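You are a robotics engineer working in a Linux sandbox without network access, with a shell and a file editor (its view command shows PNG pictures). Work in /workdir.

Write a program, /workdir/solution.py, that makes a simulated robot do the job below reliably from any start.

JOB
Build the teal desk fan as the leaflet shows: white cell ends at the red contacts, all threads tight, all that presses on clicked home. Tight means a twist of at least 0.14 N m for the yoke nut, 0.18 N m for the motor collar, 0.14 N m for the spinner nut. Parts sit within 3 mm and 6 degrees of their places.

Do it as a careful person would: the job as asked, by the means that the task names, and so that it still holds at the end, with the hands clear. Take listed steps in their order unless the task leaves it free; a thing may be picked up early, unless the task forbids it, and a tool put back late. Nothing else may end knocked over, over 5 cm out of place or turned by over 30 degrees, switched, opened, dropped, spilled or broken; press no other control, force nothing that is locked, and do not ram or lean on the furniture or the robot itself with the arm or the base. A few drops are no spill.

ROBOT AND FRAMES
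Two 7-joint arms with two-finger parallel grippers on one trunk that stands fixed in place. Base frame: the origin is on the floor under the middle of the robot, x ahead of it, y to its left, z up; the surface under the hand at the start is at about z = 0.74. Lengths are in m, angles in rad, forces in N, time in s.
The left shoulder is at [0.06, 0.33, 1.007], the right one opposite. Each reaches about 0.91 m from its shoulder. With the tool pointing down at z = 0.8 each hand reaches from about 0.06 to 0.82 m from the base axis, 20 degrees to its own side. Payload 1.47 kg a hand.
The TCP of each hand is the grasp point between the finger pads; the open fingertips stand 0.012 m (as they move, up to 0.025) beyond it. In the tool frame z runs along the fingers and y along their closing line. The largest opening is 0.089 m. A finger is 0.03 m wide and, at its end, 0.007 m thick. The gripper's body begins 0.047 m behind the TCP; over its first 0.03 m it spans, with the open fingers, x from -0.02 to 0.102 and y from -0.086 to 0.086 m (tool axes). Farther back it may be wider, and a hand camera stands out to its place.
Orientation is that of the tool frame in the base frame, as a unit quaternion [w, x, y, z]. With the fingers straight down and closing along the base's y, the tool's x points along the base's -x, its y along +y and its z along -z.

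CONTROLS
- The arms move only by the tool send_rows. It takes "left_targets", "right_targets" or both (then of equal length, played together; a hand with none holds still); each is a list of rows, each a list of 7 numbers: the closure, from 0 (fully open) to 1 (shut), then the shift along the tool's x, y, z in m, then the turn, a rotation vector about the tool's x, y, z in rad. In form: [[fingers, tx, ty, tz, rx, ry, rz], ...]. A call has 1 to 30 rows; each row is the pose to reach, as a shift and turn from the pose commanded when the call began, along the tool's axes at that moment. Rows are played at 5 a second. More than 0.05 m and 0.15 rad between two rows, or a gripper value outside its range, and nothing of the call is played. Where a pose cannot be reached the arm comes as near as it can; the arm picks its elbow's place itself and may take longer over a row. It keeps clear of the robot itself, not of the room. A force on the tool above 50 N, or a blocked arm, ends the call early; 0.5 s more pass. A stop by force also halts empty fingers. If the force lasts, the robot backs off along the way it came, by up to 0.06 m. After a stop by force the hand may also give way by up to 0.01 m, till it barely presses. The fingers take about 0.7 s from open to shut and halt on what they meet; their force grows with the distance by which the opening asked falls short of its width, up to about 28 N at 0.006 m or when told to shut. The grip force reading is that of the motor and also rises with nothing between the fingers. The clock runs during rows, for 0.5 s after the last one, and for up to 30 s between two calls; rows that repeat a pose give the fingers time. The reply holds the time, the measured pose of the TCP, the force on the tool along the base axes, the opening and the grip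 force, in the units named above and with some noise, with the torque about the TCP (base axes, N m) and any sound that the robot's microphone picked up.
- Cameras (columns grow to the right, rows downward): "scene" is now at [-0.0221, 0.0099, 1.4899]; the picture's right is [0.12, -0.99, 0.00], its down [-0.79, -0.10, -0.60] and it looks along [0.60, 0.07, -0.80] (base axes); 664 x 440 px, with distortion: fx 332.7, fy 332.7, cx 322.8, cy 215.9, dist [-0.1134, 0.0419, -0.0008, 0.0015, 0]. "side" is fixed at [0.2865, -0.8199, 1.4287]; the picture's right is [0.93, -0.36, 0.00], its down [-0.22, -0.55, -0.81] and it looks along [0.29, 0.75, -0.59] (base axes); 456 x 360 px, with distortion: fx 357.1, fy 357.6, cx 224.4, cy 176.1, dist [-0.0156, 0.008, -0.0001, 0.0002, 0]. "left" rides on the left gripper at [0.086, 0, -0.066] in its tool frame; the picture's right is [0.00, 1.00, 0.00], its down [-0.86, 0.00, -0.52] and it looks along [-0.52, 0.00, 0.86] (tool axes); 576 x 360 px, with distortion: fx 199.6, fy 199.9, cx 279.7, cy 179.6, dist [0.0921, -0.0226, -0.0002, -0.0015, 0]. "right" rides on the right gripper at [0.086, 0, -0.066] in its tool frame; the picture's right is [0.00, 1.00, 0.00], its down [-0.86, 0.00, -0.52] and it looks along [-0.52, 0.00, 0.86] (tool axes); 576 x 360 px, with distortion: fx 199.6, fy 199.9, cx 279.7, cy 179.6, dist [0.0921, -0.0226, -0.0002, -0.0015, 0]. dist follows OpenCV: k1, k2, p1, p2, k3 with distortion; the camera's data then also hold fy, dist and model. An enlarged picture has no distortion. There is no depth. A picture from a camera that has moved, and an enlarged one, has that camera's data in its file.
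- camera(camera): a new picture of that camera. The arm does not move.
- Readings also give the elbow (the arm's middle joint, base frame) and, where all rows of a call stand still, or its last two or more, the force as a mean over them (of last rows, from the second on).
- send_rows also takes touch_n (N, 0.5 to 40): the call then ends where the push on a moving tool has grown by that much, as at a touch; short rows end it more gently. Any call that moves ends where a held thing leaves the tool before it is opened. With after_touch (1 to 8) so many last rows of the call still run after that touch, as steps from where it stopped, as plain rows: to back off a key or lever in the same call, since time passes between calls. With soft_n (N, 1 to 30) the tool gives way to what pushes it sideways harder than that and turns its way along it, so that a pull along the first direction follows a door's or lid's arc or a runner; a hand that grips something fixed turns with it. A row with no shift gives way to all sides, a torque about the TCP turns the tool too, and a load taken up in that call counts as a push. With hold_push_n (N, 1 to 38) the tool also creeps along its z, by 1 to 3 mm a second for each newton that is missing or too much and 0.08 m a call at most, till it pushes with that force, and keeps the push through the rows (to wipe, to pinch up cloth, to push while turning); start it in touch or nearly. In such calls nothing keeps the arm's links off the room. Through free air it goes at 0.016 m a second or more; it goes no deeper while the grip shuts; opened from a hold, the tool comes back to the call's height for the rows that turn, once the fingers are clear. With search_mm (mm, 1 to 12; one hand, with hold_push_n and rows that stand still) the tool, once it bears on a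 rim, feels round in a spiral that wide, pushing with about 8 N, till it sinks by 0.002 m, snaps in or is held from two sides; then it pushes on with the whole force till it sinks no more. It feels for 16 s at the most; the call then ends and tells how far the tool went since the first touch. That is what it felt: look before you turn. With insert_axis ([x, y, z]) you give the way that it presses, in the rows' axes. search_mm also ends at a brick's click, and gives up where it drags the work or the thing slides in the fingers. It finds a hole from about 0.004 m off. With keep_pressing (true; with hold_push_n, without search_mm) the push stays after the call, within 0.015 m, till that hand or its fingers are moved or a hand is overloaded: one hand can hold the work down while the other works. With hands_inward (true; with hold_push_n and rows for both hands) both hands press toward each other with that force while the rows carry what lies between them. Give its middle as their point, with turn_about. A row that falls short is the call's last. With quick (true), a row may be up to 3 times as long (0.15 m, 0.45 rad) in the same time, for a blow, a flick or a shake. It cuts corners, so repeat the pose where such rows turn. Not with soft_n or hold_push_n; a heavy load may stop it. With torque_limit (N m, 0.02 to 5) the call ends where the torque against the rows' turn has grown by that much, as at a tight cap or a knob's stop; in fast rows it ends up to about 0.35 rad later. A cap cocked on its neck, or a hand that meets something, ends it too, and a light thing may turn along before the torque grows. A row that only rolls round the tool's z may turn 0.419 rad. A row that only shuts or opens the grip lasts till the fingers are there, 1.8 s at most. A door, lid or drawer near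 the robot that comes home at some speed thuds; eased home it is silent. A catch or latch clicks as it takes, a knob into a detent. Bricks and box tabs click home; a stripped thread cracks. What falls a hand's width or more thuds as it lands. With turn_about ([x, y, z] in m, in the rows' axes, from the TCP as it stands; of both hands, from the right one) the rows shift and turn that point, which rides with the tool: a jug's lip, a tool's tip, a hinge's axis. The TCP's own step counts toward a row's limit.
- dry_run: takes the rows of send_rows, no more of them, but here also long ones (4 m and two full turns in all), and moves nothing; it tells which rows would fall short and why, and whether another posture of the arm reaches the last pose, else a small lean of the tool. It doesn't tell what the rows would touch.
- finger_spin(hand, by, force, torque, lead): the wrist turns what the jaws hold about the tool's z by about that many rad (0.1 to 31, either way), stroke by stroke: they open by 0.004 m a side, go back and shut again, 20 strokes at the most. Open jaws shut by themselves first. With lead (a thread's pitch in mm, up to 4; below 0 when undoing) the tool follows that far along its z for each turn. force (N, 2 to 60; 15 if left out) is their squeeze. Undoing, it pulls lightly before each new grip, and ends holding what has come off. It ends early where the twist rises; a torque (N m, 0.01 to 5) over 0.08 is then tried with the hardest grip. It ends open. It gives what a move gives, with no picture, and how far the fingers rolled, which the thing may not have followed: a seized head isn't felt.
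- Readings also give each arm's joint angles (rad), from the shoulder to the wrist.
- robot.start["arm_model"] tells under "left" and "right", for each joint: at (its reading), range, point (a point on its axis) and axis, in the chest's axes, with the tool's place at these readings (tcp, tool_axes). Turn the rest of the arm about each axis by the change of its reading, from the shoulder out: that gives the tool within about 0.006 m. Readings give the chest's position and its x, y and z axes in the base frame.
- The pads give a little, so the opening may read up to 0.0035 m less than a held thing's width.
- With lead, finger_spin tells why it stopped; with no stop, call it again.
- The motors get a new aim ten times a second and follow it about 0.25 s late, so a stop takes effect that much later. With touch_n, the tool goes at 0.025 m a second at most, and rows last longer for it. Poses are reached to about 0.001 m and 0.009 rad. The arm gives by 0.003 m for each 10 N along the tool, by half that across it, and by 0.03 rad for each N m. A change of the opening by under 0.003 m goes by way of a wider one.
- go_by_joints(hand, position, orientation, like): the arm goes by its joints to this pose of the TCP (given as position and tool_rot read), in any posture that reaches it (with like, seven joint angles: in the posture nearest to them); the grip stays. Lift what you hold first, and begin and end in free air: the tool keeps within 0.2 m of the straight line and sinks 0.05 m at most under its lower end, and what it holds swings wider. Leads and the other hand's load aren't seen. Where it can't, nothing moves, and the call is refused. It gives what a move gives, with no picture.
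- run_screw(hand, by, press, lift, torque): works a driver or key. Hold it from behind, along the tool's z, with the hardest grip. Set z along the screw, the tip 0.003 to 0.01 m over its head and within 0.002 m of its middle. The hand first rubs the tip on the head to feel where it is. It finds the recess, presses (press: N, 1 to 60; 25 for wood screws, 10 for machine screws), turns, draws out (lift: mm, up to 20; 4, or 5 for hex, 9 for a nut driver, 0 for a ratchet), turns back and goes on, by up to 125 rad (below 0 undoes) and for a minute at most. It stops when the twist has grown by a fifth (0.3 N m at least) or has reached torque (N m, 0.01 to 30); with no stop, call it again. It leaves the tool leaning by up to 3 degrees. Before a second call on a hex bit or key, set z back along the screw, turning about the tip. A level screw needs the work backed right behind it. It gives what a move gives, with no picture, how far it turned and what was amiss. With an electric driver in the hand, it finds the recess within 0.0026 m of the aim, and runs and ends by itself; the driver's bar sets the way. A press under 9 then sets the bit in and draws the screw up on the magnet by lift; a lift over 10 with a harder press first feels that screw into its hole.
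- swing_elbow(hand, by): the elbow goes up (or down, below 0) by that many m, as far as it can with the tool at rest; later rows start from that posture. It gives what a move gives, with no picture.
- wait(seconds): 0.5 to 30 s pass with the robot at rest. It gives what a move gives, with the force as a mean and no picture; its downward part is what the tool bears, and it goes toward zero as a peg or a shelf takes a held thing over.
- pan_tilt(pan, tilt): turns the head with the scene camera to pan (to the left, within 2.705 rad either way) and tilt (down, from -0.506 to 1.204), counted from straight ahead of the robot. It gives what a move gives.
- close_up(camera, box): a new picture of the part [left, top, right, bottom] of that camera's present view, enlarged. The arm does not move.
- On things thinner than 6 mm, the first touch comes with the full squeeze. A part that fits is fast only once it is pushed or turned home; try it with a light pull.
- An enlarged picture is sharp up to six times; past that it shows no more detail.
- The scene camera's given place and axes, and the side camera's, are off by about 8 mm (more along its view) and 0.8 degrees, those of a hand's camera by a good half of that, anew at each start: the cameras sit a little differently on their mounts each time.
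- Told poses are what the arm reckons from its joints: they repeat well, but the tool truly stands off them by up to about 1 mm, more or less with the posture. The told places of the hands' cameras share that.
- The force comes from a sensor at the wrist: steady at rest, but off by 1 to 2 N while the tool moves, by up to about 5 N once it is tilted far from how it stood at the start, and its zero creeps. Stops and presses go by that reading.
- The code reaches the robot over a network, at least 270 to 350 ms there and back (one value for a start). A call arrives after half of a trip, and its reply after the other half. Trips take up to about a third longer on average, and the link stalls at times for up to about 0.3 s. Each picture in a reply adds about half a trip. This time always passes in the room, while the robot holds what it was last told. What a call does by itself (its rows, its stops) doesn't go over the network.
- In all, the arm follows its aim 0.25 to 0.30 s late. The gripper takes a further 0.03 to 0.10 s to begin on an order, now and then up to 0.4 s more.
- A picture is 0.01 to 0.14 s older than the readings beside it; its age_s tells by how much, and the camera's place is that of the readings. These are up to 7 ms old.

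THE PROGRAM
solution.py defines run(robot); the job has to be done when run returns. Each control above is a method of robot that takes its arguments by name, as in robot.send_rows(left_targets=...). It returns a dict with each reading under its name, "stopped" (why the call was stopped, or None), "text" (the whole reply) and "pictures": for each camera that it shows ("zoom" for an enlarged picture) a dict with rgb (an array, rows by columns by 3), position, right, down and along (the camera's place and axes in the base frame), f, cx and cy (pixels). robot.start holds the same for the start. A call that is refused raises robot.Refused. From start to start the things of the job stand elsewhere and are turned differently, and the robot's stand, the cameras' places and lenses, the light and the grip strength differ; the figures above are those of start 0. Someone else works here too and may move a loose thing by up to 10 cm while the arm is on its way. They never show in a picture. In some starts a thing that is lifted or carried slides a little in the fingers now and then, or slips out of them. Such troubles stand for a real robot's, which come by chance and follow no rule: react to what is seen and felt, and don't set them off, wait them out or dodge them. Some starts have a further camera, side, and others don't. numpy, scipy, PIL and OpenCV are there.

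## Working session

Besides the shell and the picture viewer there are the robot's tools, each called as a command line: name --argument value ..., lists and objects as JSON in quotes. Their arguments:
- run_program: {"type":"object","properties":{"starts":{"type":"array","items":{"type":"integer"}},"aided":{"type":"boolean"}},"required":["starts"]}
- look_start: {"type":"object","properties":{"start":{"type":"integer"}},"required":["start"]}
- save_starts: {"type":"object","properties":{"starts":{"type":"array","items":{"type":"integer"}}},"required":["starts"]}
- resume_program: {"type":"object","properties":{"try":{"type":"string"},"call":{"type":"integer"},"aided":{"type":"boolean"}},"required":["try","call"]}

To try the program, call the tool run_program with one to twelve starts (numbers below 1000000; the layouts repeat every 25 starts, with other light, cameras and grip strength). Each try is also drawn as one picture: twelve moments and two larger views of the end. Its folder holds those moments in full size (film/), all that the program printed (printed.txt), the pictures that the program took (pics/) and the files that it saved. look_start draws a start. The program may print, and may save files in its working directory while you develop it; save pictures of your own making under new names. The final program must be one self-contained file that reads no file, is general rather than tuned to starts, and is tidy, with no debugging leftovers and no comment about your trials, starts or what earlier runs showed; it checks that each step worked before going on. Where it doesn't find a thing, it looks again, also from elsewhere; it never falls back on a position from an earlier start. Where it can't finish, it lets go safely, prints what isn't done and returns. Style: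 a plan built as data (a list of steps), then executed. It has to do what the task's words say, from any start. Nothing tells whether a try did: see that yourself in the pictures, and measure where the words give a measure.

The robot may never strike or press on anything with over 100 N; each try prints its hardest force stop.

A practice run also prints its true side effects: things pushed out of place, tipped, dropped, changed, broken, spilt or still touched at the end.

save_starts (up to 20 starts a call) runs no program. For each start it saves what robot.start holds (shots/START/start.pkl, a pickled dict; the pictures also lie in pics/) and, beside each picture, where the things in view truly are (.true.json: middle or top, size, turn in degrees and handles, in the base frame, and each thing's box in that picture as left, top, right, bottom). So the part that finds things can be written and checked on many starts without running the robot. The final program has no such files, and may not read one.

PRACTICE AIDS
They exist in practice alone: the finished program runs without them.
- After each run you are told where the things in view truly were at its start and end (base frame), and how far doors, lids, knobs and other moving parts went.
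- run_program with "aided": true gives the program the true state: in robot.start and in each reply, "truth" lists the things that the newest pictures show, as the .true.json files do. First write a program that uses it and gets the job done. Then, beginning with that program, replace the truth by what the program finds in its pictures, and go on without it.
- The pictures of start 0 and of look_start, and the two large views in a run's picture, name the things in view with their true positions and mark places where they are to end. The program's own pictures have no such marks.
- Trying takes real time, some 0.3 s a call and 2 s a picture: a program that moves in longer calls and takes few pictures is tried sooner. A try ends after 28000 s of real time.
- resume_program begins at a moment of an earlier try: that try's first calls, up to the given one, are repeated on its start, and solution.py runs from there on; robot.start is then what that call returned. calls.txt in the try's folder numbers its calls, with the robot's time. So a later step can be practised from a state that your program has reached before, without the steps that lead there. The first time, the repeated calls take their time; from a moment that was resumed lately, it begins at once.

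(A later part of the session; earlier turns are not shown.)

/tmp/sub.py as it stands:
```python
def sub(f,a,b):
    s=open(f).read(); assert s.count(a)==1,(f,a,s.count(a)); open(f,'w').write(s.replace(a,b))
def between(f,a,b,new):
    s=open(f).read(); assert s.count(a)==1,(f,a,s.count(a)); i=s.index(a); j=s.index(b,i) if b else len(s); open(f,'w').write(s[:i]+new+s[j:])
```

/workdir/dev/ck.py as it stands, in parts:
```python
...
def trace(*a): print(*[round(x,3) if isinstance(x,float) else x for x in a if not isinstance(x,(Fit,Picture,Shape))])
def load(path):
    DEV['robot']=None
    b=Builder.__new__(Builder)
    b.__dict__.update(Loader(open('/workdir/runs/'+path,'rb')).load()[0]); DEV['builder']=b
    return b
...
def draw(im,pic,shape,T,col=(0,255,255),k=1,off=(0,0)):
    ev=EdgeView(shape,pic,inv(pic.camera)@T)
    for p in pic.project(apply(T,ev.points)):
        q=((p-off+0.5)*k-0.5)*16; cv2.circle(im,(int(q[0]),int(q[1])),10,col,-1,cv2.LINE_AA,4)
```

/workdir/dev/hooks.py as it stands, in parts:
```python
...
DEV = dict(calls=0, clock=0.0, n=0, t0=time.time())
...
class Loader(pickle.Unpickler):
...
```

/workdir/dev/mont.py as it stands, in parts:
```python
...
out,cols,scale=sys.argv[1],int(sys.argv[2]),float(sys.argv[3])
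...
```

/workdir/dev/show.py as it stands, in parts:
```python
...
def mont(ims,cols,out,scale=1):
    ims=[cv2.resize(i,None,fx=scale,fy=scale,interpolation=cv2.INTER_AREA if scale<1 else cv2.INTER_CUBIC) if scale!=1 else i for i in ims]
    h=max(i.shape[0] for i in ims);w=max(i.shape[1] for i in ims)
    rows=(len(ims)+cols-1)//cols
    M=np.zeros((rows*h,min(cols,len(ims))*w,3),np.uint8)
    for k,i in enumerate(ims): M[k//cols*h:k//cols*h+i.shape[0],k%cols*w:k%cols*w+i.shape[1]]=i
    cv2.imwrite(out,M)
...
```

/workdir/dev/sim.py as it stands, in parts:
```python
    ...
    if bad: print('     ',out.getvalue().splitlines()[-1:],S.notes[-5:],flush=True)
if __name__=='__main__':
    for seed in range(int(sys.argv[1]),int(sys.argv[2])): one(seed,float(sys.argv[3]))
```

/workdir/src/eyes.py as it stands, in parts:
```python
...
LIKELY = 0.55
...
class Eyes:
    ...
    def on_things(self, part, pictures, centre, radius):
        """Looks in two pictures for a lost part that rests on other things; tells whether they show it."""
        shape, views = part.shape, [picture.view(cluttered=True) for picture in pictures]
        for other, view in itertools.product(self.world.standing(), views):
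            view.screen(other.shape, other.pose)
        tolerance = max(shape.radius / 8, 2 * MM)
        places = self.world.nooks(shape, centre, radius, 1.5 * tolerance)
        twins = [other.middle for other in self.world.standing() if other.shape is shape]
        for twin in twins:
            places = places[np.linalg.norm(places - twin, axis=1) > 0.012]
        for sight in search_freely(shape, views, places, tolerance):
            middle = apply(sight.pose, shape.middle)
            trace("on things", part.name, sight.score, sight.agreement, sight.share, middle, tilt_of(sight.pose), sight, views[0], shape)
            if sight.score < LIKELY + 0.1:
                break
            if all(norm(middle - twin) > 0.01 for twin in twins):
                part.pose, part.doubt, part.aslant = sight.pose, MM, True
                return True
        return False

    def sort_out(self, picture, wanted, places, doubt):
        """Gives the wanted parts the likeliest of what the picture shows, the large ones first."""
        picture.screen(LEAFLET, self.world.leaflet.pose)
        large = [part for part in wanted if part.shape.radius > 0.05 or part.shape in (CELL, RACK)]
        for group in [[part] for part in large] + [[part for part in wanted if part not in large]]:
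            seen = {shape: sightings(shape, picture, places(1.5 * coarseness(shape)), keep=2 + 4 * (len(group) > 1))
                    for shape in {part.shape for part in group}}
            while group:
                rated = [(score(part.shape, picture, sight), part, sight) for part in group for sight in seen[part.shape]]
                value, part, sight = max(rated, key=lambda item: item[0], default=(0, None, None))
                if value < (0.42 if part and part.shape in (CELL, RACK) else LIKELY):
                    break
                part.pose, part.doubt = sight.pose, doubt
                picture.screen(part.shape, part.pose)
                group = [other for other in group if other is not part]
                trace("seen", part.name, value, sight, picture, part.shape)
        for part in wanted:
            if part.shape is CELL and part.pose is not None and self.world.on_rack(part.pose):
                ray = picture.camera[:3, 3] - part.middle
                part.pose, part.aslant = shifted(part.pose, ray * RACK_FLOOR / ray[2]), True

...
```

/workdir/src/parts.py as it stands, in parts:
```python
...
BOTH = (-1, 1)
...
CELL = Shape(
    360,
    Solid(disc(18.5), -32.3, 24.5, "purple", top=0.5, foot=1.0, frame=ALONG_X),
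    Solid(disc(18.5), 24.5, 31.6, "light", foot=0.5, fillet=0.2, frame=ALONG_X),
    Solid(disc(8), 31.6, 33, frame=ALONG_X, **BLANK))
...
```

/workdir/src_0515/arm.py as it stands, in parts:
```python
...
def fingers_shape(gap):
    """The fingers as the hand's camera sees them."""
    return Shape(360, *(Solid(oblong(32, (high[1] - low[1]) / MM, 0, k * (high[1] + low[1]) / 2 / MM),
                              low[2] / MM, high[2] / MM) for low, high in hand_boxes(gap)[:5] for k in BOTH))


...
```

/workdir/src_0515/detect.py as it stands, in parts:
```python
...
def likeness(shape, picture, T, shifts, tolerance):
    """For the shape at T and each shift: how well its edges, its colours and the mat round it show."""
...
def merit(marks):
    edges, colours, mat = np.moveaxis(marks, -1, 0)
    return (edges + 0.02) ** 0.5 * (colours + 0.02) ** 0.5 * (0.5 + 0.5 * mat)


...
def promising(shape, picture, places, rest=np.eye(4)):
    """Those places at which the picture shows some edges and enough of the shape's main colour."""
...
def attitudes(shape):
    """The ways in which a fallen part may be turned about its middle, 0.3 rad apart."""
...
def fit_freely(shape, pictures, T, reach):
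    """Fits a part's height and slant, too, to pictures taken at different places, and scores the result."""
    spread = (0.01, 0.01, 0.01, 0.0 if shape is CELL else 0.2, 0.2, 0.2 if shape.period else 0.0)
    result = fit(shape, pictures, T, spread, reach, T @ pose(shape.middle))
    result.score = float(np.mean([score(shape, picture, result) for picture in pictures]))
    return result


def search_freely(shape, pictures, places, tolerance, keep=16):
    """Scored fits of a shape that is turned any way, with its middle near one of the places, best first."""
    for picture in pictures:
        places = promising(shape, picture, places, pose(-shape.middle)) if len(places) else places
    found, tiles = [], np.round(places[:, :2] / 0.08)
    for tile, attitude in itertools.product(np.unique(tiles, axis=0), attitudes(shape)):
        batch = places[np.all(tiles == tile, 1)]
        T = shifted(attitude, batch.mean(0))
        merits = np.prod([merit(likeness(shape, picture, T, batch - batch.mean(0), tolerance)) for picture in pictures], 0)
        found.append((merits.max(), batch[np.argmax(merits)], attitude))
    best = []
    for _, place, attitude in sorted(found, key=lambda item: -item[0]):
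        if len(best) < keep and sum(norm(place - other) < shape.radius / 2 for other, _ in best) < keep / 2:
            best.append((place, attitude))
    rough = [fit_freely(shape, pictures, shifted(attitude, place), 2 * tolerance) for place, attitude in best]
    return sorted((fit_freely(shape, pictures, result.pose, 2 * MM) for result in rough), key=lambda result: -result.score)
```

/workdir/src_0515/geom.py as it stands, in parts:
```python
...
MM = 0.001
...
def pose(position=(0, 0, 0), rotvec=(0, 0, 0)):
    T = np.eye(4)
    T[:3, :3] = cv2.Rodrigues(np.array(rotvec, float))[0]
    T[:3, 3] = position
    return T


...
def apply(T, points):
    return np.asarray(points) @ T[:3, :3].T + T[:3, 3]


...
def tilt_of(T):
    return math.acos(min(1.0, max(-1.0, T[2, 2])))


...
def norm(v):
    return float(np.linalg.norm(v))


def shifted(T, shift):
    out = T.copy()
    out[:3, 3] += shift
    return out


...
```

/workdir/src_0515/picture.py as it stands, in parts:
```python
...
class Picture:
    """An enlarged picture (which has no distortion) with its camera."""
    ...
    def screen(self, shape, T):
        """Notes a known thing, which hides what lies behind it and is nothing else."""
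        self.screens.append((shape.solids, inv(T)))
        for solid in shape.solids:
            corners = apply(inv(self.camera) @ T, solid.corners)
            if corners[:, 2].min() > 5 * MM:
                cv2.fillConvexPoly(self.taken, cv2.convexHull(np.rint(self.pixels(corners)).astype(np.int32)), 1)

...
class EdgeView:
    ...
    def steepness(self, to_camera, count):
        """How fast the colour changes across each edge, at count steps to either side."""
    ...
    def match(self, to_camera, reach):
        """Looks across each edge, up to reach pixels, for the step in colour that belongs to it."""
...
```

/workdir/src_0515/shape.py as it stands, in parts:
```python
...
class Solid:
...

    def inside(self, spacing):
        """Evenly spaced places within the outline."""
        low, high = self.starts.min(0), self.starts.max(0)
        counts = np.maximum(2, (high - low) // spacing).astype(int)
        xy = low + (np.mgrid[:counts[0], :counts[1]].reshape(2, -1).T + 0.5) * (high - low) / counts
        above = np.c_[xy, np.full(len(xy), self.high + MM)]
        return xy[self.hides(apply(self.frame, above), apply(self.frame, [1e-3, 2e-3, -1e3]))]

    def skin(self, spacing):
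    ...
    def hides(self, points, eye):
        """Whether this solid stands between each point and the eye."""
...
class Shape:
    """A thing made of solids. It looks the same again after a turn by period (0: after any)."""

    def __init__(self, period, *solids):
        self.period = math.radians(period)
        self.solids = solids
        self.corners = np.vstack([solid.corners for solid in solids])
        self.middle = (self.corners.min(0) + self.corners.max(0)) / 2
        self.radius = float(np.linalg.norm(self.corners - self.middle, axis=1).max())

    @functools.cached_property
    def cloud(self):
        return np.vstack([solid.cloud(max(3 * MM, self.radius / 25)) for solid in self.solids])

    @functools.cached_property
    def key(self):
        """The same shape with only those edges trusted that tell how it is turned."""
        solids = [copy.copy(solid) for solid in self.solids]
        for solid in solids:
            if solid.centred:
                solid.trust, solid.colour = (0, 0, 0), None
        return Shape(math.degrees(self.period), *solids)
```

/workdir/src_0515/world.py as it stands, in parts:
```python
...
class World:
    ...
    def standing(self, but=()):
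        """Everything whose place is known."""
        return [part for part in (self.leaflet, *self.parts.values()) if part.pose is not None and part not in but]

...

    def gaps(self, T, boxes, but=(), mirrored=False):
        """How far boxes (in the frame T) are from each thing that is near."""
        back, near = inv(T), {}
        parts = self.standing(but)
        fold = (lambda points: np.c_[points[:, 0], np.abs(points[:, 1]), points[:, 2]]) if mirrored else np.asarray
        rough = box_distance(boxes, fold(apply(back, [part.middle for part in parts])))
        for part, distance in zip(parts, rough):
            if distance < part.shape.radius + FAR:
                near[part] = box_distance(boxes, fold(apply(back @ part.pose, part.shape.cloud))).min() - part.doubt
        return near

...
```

View /tmp/m.jpg

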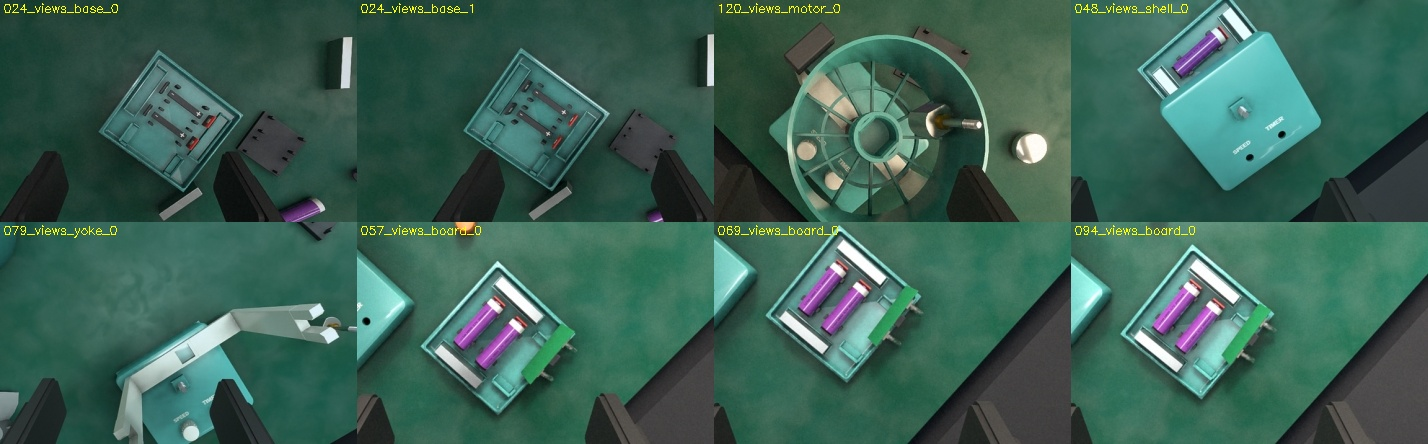

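```bash
cd /workdir/src; cat > /tmp/e3.py <<'EOF'
from sub import *
sub('shape.py', '''    def inside(self, spacing):
        """Evenly spaced places within the outline."""
        low, high = self.starts.min(0), self.starts.max(0)
        counts = np.maximum(2, (high - low) // spacing).astype(int)
        xy = low + (np.mgrid[:counts[0], :counts[1]].reshape(2, -1).T + 0.5) * (high - low) / counts
        above = np.c_[xy, np.full(len(xy), self.high + MM)]
        return xy[self.hides(apply(self.frame, above), apply(self.frame, [1e-3, 2e-3, -1e3]))]
''', '''    def covers(self, xy):
        """Whether each place lies within the outline."""
        above = np.c_[xy, np.full(len(xy), self.high + MM)]
        return self.hides(apply(self.frame, above), apply(self.frame, [1e-3, 2e-3, -1e3]))

    def holds(self, points):
        """Whether each point lies within the solid."""
        points = apply(inv(self.frame), points)
        return self.covers(points[:, :2]) & (points[:, 2] > self.low) & (points[:, 2] < self.high)

    def inside(self, spacing):
        """Evenly spaced places within the outline."""
        low, high = self.starts.min(0), self.starts.max(0)
        counts = np.maximum(2, (high - low) // spacing).astype(int)
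        xy = low + (np.mgrid[:counts[0], :counts[1]].reshape(2, -1).T + 0.5) * (high - low) / counts
        return xy[self.covers(xy)]
''')
sub('shape.py', '''    @functools.cached_property
    def key(self):''', '''    def holds(self, points):
        return np.any([solid.holds(points) for solid in self.solids], 0)

    @functools.cached_property
    def core(self):
        """Points that fill the shape."""
        points = qmc.scale(qmc.Halton(3, seed=0).random(2000), self.corners.min(0), self.corners.max(0))
        return points[self.holds(points)][:200]

    @functools.cached_property
    def key(self):''')
between('detect.py', 'def search_freely(', None, '''def rating(shape, pictures, T, shifts, tolerance):
    return np.prod([merit(likeness(shape, picture, T, shifts, tolerance)) for picture in pictures], 0)


def home_in(shape, pictures, T, tolerance):
    """Shifts and turns a pose by ever smaller steps to where the pictures look most like the shape."""
    steps = np.mgrid[-1:2, -1:2, -1:2].reshape(3, -1).T
    turns = [np.zeros(3)] + [axis * k for axis in np.eye(3)[shape is CELL:2 + bool(shape.period)] for k in BOTH]
    while tolerance > MM:
        for _ in range(4):
            poses = [T @ pose(shape.middle, turn * tolerance / shape.radius) @ pose(-shape.middle) for turn in turns]
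            ratings = np.array([rating(shape, pictures, other, steps * tolerance * 0.7, tolerance) for other in poses])
            turn, step = np.unravel_index(np.argmax(ratings), ratings.shape)
            T = shifted(poses[turn], steps[step] * tolerance * 0.7)
            if not turn and not steps[step].any():
                break
        tolerance /= 2
    return T


def search_freely(shape, pictures, places, tolerance, possible, keep=16):
    """Scored fits of a shape that is turned any way, with its middle near one of the places, best first."""
    for picture in pictures:
        places = promising(shape, picture, places, pose(-shape.middle)) if len(places) else places
    found, tiles = [], np.round(places[:, :2] / 0.08)
    for tile, attitude in itertools.product(np.unique(tiles, axis=0), attitudes(shape)):
        batch = places[np.all(tiles == tile, 1)]
        ratings = rating(shape, pictures, shifted(attitude, batch.mean(0)), batch - batch.mean(0), tolerance)
        found.append((ratings.max(), batch[np.argmax(ratings)], attitude))
    best = []
    for _, place, attitude in sorted(found, key=lambda item: -item[0])[:300]:
        T, alike = shifted(attitude, place), sum(norm(place - apply(other, shape.middle)) < shape.radius / 2 for other in best)
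        if len(best) < keep and alike < keep / 2 and possible(T):
            best.append(T)
    fits = [fit_freely(shape, pictures, home_in(shape, pictures, T, tolerance), 2.5 * MM) for T in best]
    return sorted((result for result in fits if possible(result.pose)), key=lambda result: -result.score)
''')
sub('world.py', '''    def gaps(self, T''', '''    def overlap(self, shape, T):
        """The largest share that a shape at T and a known thing have in common."""
        shares = [0.0]
        for thing in self.standing():
            if norm(thing.middle - apply(T, shape.middle)) < thing.shape.radius + shape.radius:
                there = inv(thing.pose) @ T
                shares += [thing.shape.holds(apply(there, shape.core)).mean(), shape.holds(apply(inv(there), thing.shape.core)).mean()]
        return max(shares)

    def gaps(self, T''')
between('eyes.py', '''        twins = [other.middle''', '''    def sort_out''', '''        sights = search_freely(shape, views, places, tolerance, lambda T: self.world.overlap(shape, T) < 0.2)
        for sight in sights[:4]:
            trace("on things", part.name, sight.score, sight.agreement, sight.share, apply(sight.pose, shape.middle), tilt_of(sight.pose), self.world.overlap(shape, sight.pose), sight, views[0], shape)
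        if sights and sights[0].score > LIKELY + 0.1:
            part.pose, part.doubt, part.aslant = sights[0].pose, MM, True
        return part.pose is not None

''')
EOF
PYTHONPATH=../dev python /tmp/e3.py; cat > ../dev/tfind.py <<'EOF'
import sys,time
args=sys.argv[1:]
from ck import *
import ck
CASES=dict(pos=['025_start53/024','025_start56/120','025_start59/048','025_start59/079','025_start60/057','025_start60/069','025_start60/094'],
 neg=['025_start54/060','025_start54/079','025_start54/089','025_start54/107','025_start54/118','025_start54/131','025_start54/143','025_start54/151','025_start51/020','025_start60/055','025_start60/089','025_start56/115'])
def loadviews(case):
    run,n=case.split('/')
    DEV['robot']=None
    world,(name,centre,radius),ds=Loader(open(f'/workdir/runs/{run}/fits/{n}_views.pkl','rb')).load()
    pics=[]
    for d in ds:
        t=d['told']
        p=Picture(dict(rgb=d['rgb'],position=t[:3,3],right=t[:3,0],down=t[:3,1],along=t[:3,2],f=d['f'],cx=d['centre'][0],cy=d['centre'][1]),inv(t)@d['camera'],d['cast'])
        p.screen(fingers_shape(0.091),d['fingers']); pics.append(p)
    eyes=Eyes.__new__(Eyes); eyes.world=world; eyes.landmarks=[]
    for q in world.parts.values(): q.pixel=None
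    return eyes,world.parts[name],pics,centre,radius
if __name__=='__main__':
    tiles=[]
    for case in sum((CASES.get(a,[a]) for a in args[1:]),[]):
        eyes,part,pics,centre,radius=loadviews(case)
        print('==',case,part.name,radius); t=time.time()
        best=[]
        def tr(*a):
            print('  ',*[round(x,2) if isinstance(x,float) else x for x in a if not isinstance(x,(Fit,Picture,Shape))]) if a[0]=='on things' else 0
            if a[0]=='on things': best.append(next(x for x in a if isinstance(x,Fit)))
        ck.trace=tr
        if hasattr(eyes,'look_over'): eyes.look_over(pics[0],centre,radius)
        ok=eyes.on_things(part,pics,centre,radius)
        print('  ->',ok,round(time.time()-t,1),'s')
        im=pics[0].rgb[...,::-1].astype(np.uint8).copy()
        if best: draw(im,pics[0],part.shape,best[0].pose,(0,255,255) if ok else (255,0,255))
        f=f'/tmp/tf_{case.replace("/","_")}.jpg'; cv2.imwrite(f,im); tiles.append(f)
    os.system(f'python /workdir/dev/mont.py /tmp/{args[0]}.jpg 4 0.7 '+' '.join(tiles))
EOF
cd ../dev; (python tfind.py p pos > /tmp/p.txt 2>&1 &  python tfind.py n neg > /tmp/n.txt 2>&1; wait); cat /tmp/p.txt; grep -E -A1 "==|->" /tmp/n.txt | grep -v "^--" | uniq
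```

```text
== 025_start53/024 base 0.12433061870357896
   on things base 0.58 0.43 0.87 [ 0.48 -0.05  0.74] 0.08 0.01
   on things base 0.48 0.34 0.98 [ 0.49 -0.06  0.74] 0.38 0.16
   on things base 0.45 0.32 0.96 [ 0.47 -0.04  0.76] 0.55 0.2
   on things base 0.45 0.26 0.97 [ 0.49 -0.06  0.72] 0.76 0.0
  -> False 44.1 s
== 025_start56/120 motor 0.12
   on things motor 0.76 0.65 0.99 [0.32 0.03 0.78] 2.65 0.04
   on things motor 0.72 0.53 0.92 [0.32 0.04 0.78] 2.63 0.08
   on things motor 0.72 0.54 0.88 [0.32 0.04 0.77] 2.59 0.14
   on things motor 0.7 0.57 1.0 [0.32 0.04 0.78] 2.76 0.04
  -> True 100.0 s
== 025_start59/048 shell 0.12
   on things shell 0.8 0.88 1.0 [0.34 0.1  0.78] 0.25 0.12
   on things shell 0.53 0.32 1.0 [0.33 0.1  0.79] 0.48 0.06
   on things shell 0.53 0.32 1.0 [0.33 0.1  0.79] 0.44 0.06
   on things shell 0.41 0.2 0.66 [0.34 0.12 0.73] 0.62 0.04
  -> True 17.4 s
== 025_start59/079 yoke 0.12823059604827813
   on things yoke 0.85 0.73 0.73 [0.43 0.06 0.73] 2.95 0.19
   on things yoke 0.7 0.49 0.87 [0.43 0.03 0.71] 1.78 0.03
   on things yoke 0.69 0.5 0.52 [0.43 0.06 0.72] 2.48 0.06
   on things yoke 0.69 0.5 0.78 [0.43 0.05 0.73] 2.14 0.08
  -> True 111.9 s
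== 025_start60/057 board 0.12
   on things board 0.77 0.7 1.0 [0.31 0.03 0.76] 2.99 0.03
   on things board 0.76 0.73 1.0 [0.31 0.04 0.74] 3.05 0.1
   on things board 0.75 0.62 1.0 [0.31 0.03 0.74] 2.95 0.02
   on things board 0.75 0.61 1.0 [0.31 0.03 0.75] 2.91 0.03
  -> True 37.7 s
== 025_start60/069 board 0.12
   on things board 0.77 0.76 1.0 [0.31 0.03 0.74] 3.06 0.04
   on things board 0.77 0.77 1.0 [0.31 0.03 0.74] 3.05 0.05
   on things board 0.72 0.84 1.0 [0.31 0.03 0.74] 3.02 0.12
   on things board 0.69 0.67 1.0 [0.31 0.03 0.74] 2.82 0.08
  -> True 26.7 s
== 025_start60/094 board 0.12
   on things board 0.75 0.62 1.0 [0.31 0.03 0.74] 3.04 0.07
   on things board 0.74 0.71 1.0 [0.31 0.03 0.76] 3.08 0.02
   on things board 0.71 0.71 1.0 [0.31 0.03 0.74] 2.98 0.09
   on things board 0.71 0.73 1.0 [0.31 0.03 0.74] 3.06 0.11
  -> True 21.9 s
== 025_start54/060 knob2 0.042286679779338275
   on things knob2 0.82 0.62 0.78 [ 0.83 -0.38  0.76] 1.63 0.14
  -> True 2.3 s
== 025_start54/079 knob2 0.042286679779338275
   on things knob2 0.7 0.52 0.91 [ 0.6  -0.38  0.76] 1.7 0.14
  -> True 2.3 s
== 025_start54/089 knob2 0.042286679779338275
   on things knob2 0.87 0.76 1.0 [ 0.76 -0.39  0.75] 1.4 0.04
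  -> True 2.0 s
== 025_start54/107 knob2 0.042286679779338275
   on things knob2 0.83 0.63 0.93 [ 0.64 -0.38  0.76] 1.63 0.0
  -> True 5.8 s
== 025_start54/118 knob2 0.042286679779338275
   on things knob2 0.82 0.6 1.0 [ 0.67 -0.44  0.76] 1.67 0.0
  -> True 3.0 s
== 025_start54/131 knob2 0.12
   on things knob2 0.79 0.65 0.95 [ 0.33 -0.55  0.84] 1.42 0.04
  -> True 15.1 s
== 025_start54/143 knob2 0.042286679779338275
   on things knob2 0.66 0.31 0.96 [ 0.69 -0.37  0.8 ] 1.73 0.05
  -> True 2.1 s
== 025_start54/151 knob2 0.042286679779338275
   on things knob2 0.81 0.54 1.0 [ 0.67 -0.44  0.75] 1.65 0.04
  -> True 2.5 s
== 025_start51/020 weight1 0.0640529734384532
   on things weight1 0.79 0.73 0.91 [ 0.71 -0.41  0.72] 1.58 0.01
  -> True 10.8 s
== 025_start60/055 board 0.07363954628545077
   on things board 0.47 0.44 0.94 [ 0.81 -0.46  0.85] 1.33 0.01
  -> False 15.1 s
== 025_start60/089 board 0.07363954628545077
   on things board 0.63 0.5 0.67 [ 0.82 -0.37  0.73] 1.24 0.05
  -> False 56.9 s
== 025_start56/115 motor 0.06030387763966849
   on things motor 0.67 0.45 1.0 [ 0.84 -0.15  0.74] 2.38 0.0
  -> True 8.1 s
```

View /tmp/p.jpg

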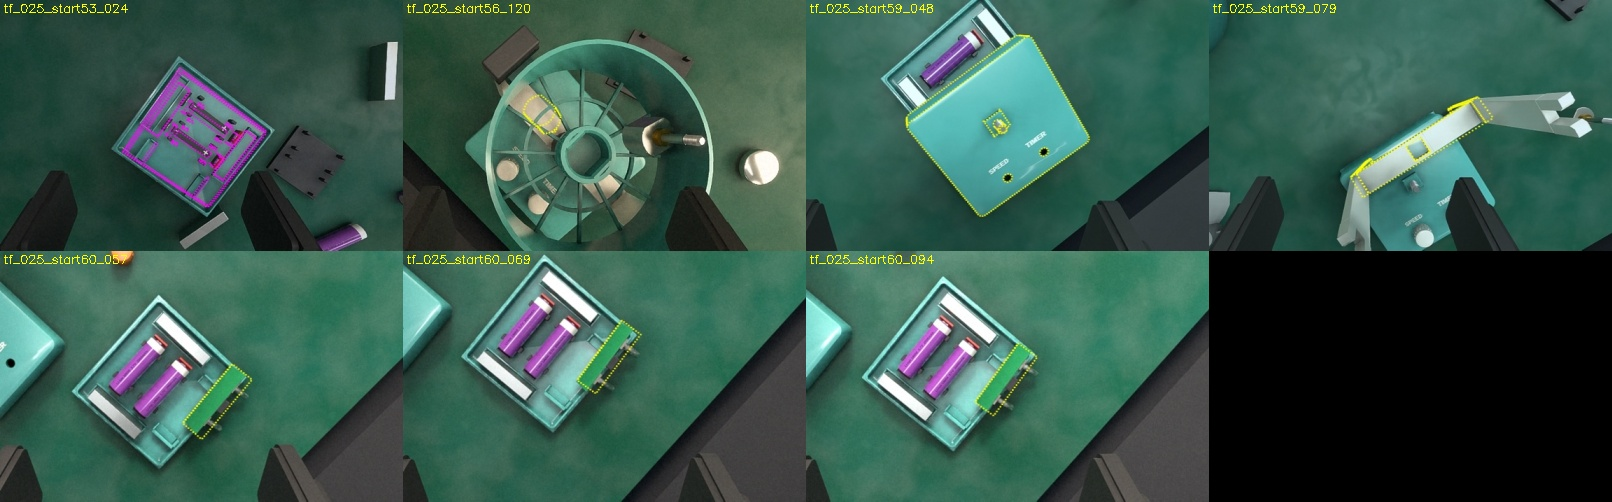

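View /tmp/n.jpg

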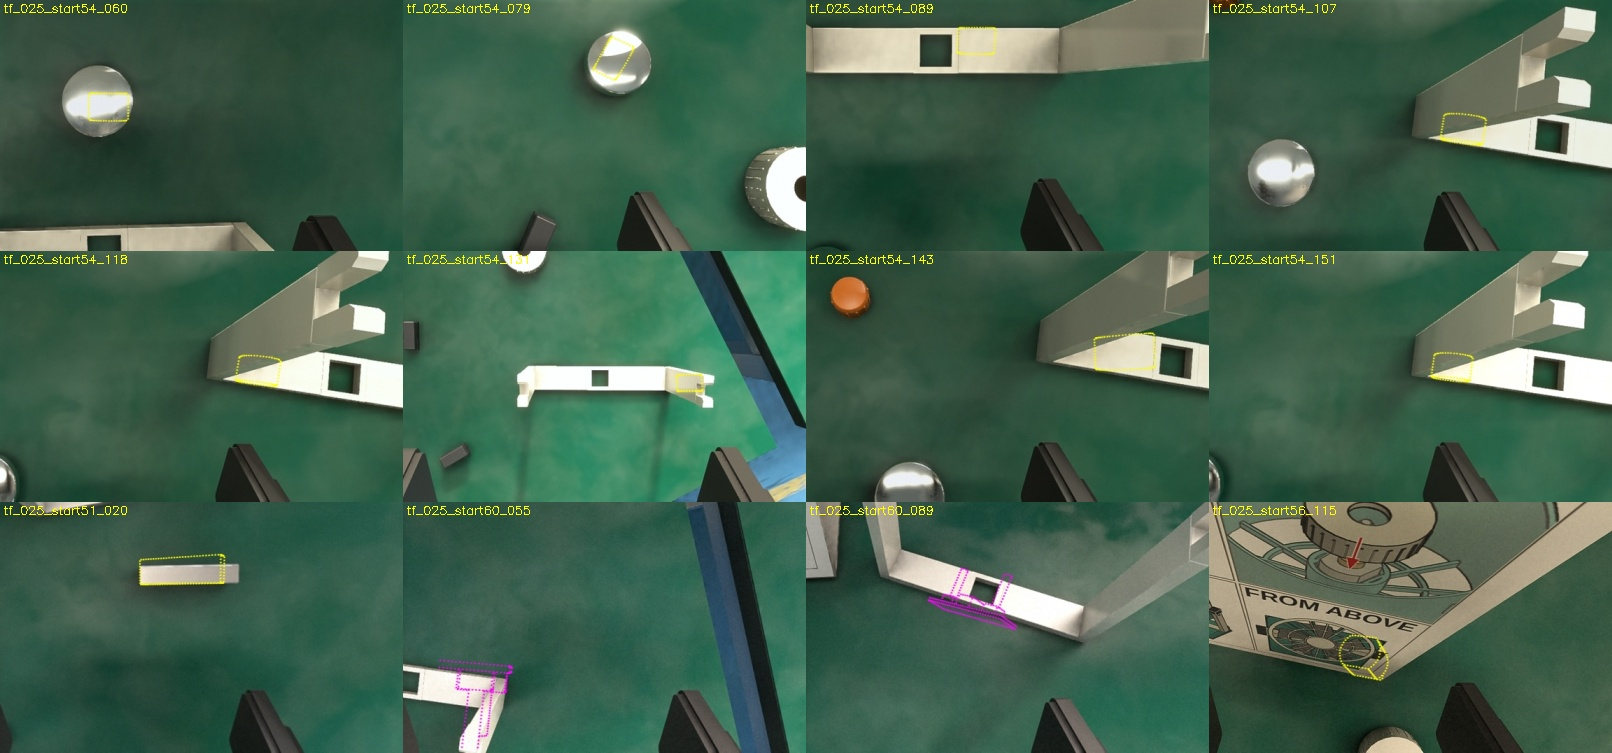

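```bash
cd /workdir/dev; cat > /tmp/d.py <<'EOF'
import sys
sys.argv=['x']
sys.path.insert(0,'/workdir/dev')
from tfind import *
eyes,part,pics,centre,radius=loadviews('025_start54/089')
best=[]
def tr(*a):
    if a[0]=='on things': best.append(next(x for x in a if isinstance(x,Fit)))
ck.trace=tr
eyes.on_things(part,pics,centre,radius)
s=best[0]
for v in s.views:
    tc=inv(v.picture.camera)@s.pose
    sl=v.steepness(tc,4).max(1)
    v.match(tc,2.0)
    print(v.share,v.grain*1000,len(sl)); print(np.round(sl).astype(int)); print(np.round(v.trust,1))
print([ (p.name,round(p.doubt*1000,1)) for p in eyes.world.standing()])
im=np.hstack([cv2.resize(p.rgb[:120,250:480,::-1].astype(np.uint8),None,fx=3,fy=3) for p in pics]); cv2.imwrite('/tmp/m.jpg',im)
EOF
python /tmp/d.py; ls /workdir/runs/025_start54/pics | head -30; grep -n "scene" /workdir/runs/025_start54/replies.txt | grep close_up | cut -c1-100 | head -24
```

```text
1.0 0.39067353927257065 76
[96 94 92 91 91 91 90 88 73 74 91 90 93 92 90 90 91 91 92 91 92 93 96 98 98 96 94 87 96 95 95 96 96 97 97 98 99 99 98 97  5  5  0  1  1  1  1  0  1  1  1  0  1  0  0  1  1  1  1  1 16 18 19 18 17 18
 24 18  1  1  1  1  1  1  0  3]
[1.  1.  1.  1.  1.  1.  1.  1.  1.  1.  1.  1.  1.  1.  1.  1.  1.  1.  1.  1.  1.  1.  1.  1.  1.  1.  1.  1.  1.  1.  1.  1.  1.  1.  1.  1.  1.  1.  1.  1.  0.3 0.3 0.3 0.3 0.3 0.3 0.3 0.3 0.3
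 0.3 0.3 0.3 0.3 0.3 0.3 0.3 0.3 0.3 0.3 0.3 0.4 0.4 0.4 0.4 0.4 0.4 0.4 0.4 0.4 0.4 0.4 0.4 0.4 0.4 0.4 0.4]
1.0 0.38813168199305936 77
[ 99  97  98 100 103  98  89  89  95  94  96  94  95  96 100 101  99  93  94 100  97  97  98 100 101 102 103 102  99  94  94  83  96  97  98 100 100 100 100 100  99  22  22   3   2   3   2   1   1
   1   0   0   1   1   1   0   0   0   0   0   0  98  98  98  95 103  75  13   4   0   0   0   1   1   0   1   2]
[1.  1.  1.  1.  1.  1.  1.  1.  1.  1.  1.  1.  1.  1.  1.  1.  1.  1.  1.  1.  1.  1.  1.  1.  1.  1.  1.  1.  1.  1.  1.  1.  1.  1.  1.  1.  1.  1.  1.  1.  1.  0.3 0.3 0.3 0.3 0.3 0.3 0.3 0.3
 0.3 0.3 0.3 0.3 0.3 0.3 0.3 0.3 0.3 0.3 0.3 0.3 0.4 0.4 0.4 0.4 0.4 0.4 0.4 0.4 0.4 0.4 0.4 0.4 0.4 0.4 0.4 0.4]
[('leaflet', 3.0), ('base', 3.0), ('shell', 0.0), ('drum', np.float64(6.1)), ('grille', np.float64(11.7)), ('yoke', np.float64(3.9)), ('impeller', np.float64(7.2)), ('cell1', 0.0), ('cell2', 0.0), ('rack', 1.5), ('board', 0.0), ('collar', np.float64(4.3)), ('motor', 1.5), ('spinner', 1.5), ('nut', 1.5), ('knob1', 0.0), ('knob2', 1.0), ('cap', 12.0), ('weight1', 0.0), ('weight2', 0.0), ('clip1', np.float64(4.9)), ('clip2', np.float64(4.4))]
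000_left.json
000_left.png
000_right.json
000_right.png
000_scene.json
000_scene.png
000_side.json
000_side.png
005_zoom.json
005_zoom.png
006_zoom.json
006_zoom.png
007_zoom.json
007_zoom.png
008_zoom.json
008_zoom.png
009_zoom.json
009_zoom.png
010_zoom.json
010_zoom.png
011_zoom.json
011_zoom.png
015_zoom.json
015_zoom.png
017_zoom.json
017_zoom.png
020_zoom.json
020_zoom.png
022_zoom.json
022_zoom.png
64:[4] close_up {'camera': 'scene', 'box': [0, 0, 664, 440]} []
66:[5] close_up {'camera': 'scene', 'box': [394, 191, 631, 364]} []
68:[6] close_up {'camera': 'scene', 'box': [215, 192, 439, 367]} []
70:[7] close_up {'camera': 'scene', 'box': [20, 193, 254, 367]} []
72:[8] close_up {'camera': 'scene', 'box': [378, 99, 556, 206]} []
74:[9] close_up {'camera': 'scene', 'box': [240, 99, 409, 207]} []
76:[10] close_up {'camera': 'scene', 'box': [90, 99, 267, 209]} []
3341:[201] close_up {'camera': 'scene', 'box': [397, 184, 636, 358]} []
3343:[202] close_up {'camera': 'scene', 'box': [220, 186, 443, 362]} []
3345:[203] close_up {'camera': 'scene', 'box': [27, 189, 257, 362]} []
3347:[204] close_up {'camera': 'scene', 'box': [380, 93, 560, 200]} []
3349:[205] close_up {'camera': 'scene', 'box': [243, 93, 411, 203]} []
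3351:[206] close_up {'camera': 'scene', 'box': [94, 95, 269, 206]} []
4145:[255] close_up {'camera': 'scene', 'box': [209, 8, 447, 153]} []
4548:[278] close_up {'camera': 'scene', 'box': [397, 184, 635, 358]} []
4550:[279] close_up {'camera': 'scene', 'box': [220, 186, 443, 362]} []
4552:[280] close_up {'camera': 'scene', 'box': [26, 189, 257, 362]} []
4554:[281] close_up {'camera': 'scene', 'box': [379, 93, 559, 200]} []
4556:[282] close_up {'camera': 'scene', 'box': [243, 93, 411, 203]} []
4558:[283] close_up {'camera': 'scene', 'box': [93, 95, 268, 206]} []
4607:[288] close_up {'camera': 'scene', 'box': [207, 10, 448, 156]} []
4988:[310] close_up {'camera': 'scene', 'box': [397, 184, 635, 358]} []
4990:[311] close_up {'camera': 'scene', 'box': [220, 186, 443, 362]} []
4992:[312] close_up {'camera': 'scene', 'box': [26, 189, 257, 362]} []
```

```bash
cd /workdir/runs/025_start54; ls pics | grep png | tr '\n' ' ' | cut -c1-1500; grep -n "'scene'" replies.txt | tail -32 | cut -c1-80 | tr '\n' ' '; python -c "
import cv2,glob
for f in sorted(glob.glob('pics/00[5-9]*.png'))+sorted(glob.glob('pics/01[01]*.png')): print(f,cv2.imread(f).shape)"
```

```text
000_left.png 000_right.png 000_scene.png 000_side.png 005_zoom.png 006_zoom.png 007_zoom.png 008_zoom.png 009_zoom.png 010_zoom.png 011_zoom.png 015_zoom.png 017_zoom.png 020_zoom.png 022_zoom.png 023_zoom.png 028_zoom.png 030_zoom.png 033_zoom.png 035_zoom.png 036_zoom.png 039_zoom.png 042_zoom.png 050_zoom.png 059_zoom.png 062_zoom.png 069_zoom.png 070_zoom.png 083_zoom.png 085_zoom.png 087_zoom.png 094_zoom.png 095_zoom.png 109_zoom.png 111_zoom.png 113_zoom.png 117_zoom.png 124_zoom.png 125_zoom.png 141_zoom.png 144_zoom.png 146_zoom.png 153_zoom.png 154_zoom.png 169_zoom.png 173_zoom.png 175_zoom.png 182_zoom.png 183_zoom.png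 194_zoom.png 196_zoom.png 198_zoom.png 205_zoom.png 206_zoom.png 217_zoom.png 220_zoom.png 222_zoom.png 232_zoom.png 233_zoom.png 234_zoom.png 235_zoom.png 236_zoom.png 237_zoom.png 240_zoom.png 242_zoom.png 244_zoom.png 246_zoom.png 248_zoom.png 250_zoom.png 254_zoom.png 256_zoom.png 262_zoom.png 263_zoom.png 281_zoom.png 286_zoom.png 288_zoom.png 290_zoom.png 292_zoom.png 294_zoom.png 303_zoom.png 311_zoom.png 315_zoom.png 316_zoom.png 317_zoom.png 318_zoom.png 319_zoom.png 320_zoom.png 322_zoom.png 324_zoom.png 325_zoom.png 329_zoom.png 331_zoom.png 338_zoom.png 347_zoom.png 349_zoom.png 350_zoom.png 351_zoom.png 352_zoom.png 353_zoom.png 354_zoom.png 356_zoom.png 358_zoom.png 361_zoom.png 363_zoom.png 364_zoom.png 369_zoom.png 371_zoom.png 374_zoom.png 376_zoom.png 379_zoom.png 381_zoom.png 386_zoom.png 388_zoom.png 394_zoom.png 402_zoom.png 404
6085:[394] close_up {'camera': 'scene', 'box': [379, 93, 559, 200]} [] 6087:[395] close_up {'camera': 'scene', 'box': [243, 93, 411, 203]} [] 6089:[396] close_up {'camera': 'scene', 'box': [94, 96, 268, 207]} [] 6138:[401] close_up {'camera': 'scene', 'box': [206, 13, 447, 156]} [] 6434:[419] close_up {'camera': 'scene', 'box': [397, 184, 635, 357]} [] 6436:[420] close_up {'camera': 'scene', 'box': [221, 186, 443, 362]} [] 6438:[421] close_up {'camera': 'scene', 'box': [27, 189, 257, 362]} [] 6440:[422] close_up {'camera': 'scene', 'box': [379, 93, 559, 200]} [] 6442:[423] close_up {'camera': 'scene', 'box': [243, 93, 411, 203]} [] 6444:[424] close_up {'camera': 'scene', 'box': [94, 96, 268, 207]} [] 6634:[441] close_up {'camera': 'scene', 'box': [206, 13, 447, 156]} [] 6952:[460] close_up {'camera': 'scene', 'box': [397, 184, 636, 357]} [] 6954:[461] close_up {'camera': 'scene', 'box': [221, 186, 443, 362]} [] 6956:[462] close_up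 {'camera': 'scene', 'box': [28, 189, 257, 362]} [] 6958:[463] close_up {'camera': 'scene', 'box': [379, 93, 559, 200]} [] 6960:[464] close_up {'camera': 'scene', 'box': [243, 93, 411, 203]} [] 6962:[465] close_up {'camera': 'scene', 'box': [94, 96, 269, 207]} [] 7011:[470] close_up {'camera': 'scene', 'box': [206, 13, 447, 156]} [] 7414:[493] close_up {'camera': 'scene', 'box': [397, 184, 636, 357]} [] 7416:[494] close_up {'camera': 'scene', 'box': [221, 186, 443, 362]} [] 7418:[495] close_up {'camera': 'scene', 'box': [28, 189, 257, 362]} [] 7420:[496] close_up {'camera': 'scene', 'box': [379, 93, 559, 200]} [] 7422:[497] close_up {'camera': 'scene', 'box': [243, 93, 411, 203]} [] 7424:[498] close_up {'camera': 'scene', 'box': [94, 96, 269, 207]} [] 7473:[503] close_up {'camera': 'scene', 'box': [206, 13, 447, 156]} [] 7791:[522] close_up {'camera': 'scene', 'box': [397, 184, 636, 357]} [] 7793:[523] close_up {'camera': 'scene', 'box': [221, 186, 443, 362]} [] 7795:[524] close_up {'camera': 'scene', 'box': [28, 189, 257, 362]} [] 7797:[525] close_up {'camera': 'scene', 'box': [379, 93, 559, 200]} [] 7799:[526] close_up {'camera': 'scene', 'box': [243, 93, 411, 203]} [] 7801:[527] close_up {'camera': 'scene', 'box': [94, 96, 269, 207]} [] 7991:[544] close_up {'camera': 'scene', 'box': [206, 13, 447, 156]} [] pics/005_zoom.png (441, 664, 3)
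pics/006_zoom.png (441, 664, 3)
pics/007_zoom.png (441, 664, 3)
pics/008_zoom.png (441, 664, 3)
pics/009_zoom.png (441, 664, 3)
pics/010_zoom.png (441, 664, 3)
pics/011_zoom.png (441, 664, 3)
```

```bash
cd /workdir/runs/025_start54; python - <<'EOF'
import json,glob,cv2,numpy as np,collections
g=collections.defaultdict(list)
for f in sorted(glob.glob('pics/*zoom.json')):
    d=json.load(open(f))
    if d['position'][2]>1.4: g[(round(d['cx'],1),round(d['cy'],1),round(d['f']))].append(f[:-5]+'.png')
big=[v for v in g.values() if len(v)>2]
print([(k,len(v)) for k,v in g.items() if len(v)>1])
ims=[]
for v in big[:3]:
    a,b=(cv2.imread(f).astype(np.float32) for f in (v[0],v[-1]))
    d=cv2.GaussianBlur(np.sqrt(a+10)-np.sqrt(b+10),(0,0),1.0); d=np.linalg.norm(d,axis=2)
    print(v[0],v[-1],np.percentile(d,[50,90,99,99.9]).round(2),(a-b).mean((0,1)).round(2),(a-b).std().round(2))
    ims.append(np.hstack([a,b,np.repeat(np.clip(d*120,0,255)[...,None],3,2)]))
cv2.imwrite('/tmp/m.jpg',cv2.resize(np.vstack(ims),None,fx=0.7,fy=0.7,interpolation=cv2.INTER_AREA))
EOF
```

```text
[((310.4, 73.6, 941), 3), ((788.2, 67.3, 914), 4), ((315.8, 488.0, 1497), 9), ((-151.4, 79.5, 911), 2), ((789.4, 67.2, 913), 2), ((-195.9, 471.6, 1339), 8), ((859.3, 463.3, 1369), 2), ((321.2, 579.0, 1015), 2), ((-154.2, 79.9, 916), 3), ((309.0, 73.6, 941), 6), ((860.5, 461.1, 1377), 3), ((322.6, 579.2, 1020), 5), ((-155.5, 79.9, 916), 3), ((786.8, 67.3, 914), 3), ((855.9, 459.8, 1370), 3)]
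pics/233_zoom.png pics/350_zoom.png [0.05 0.13 1.08 7.5 ] [ 0.06  0.11 -0.12] 6.33
pics/234_zoom.png pics/466_zoom.png [0.06 0.12 0.2  0.26] [0.   0.01 0.  ] 1.51
pics/236_zoom.png pics/576_zoom.png [0.05 0.13 0.86 9.28] [-0.05 -0.06  0.03] 5.78[ WARN:0@0.308] global loadsave.cpp:1063 imwrite_ Unsupported depth image for selected encoder is fallbacked to CV_8U.
```

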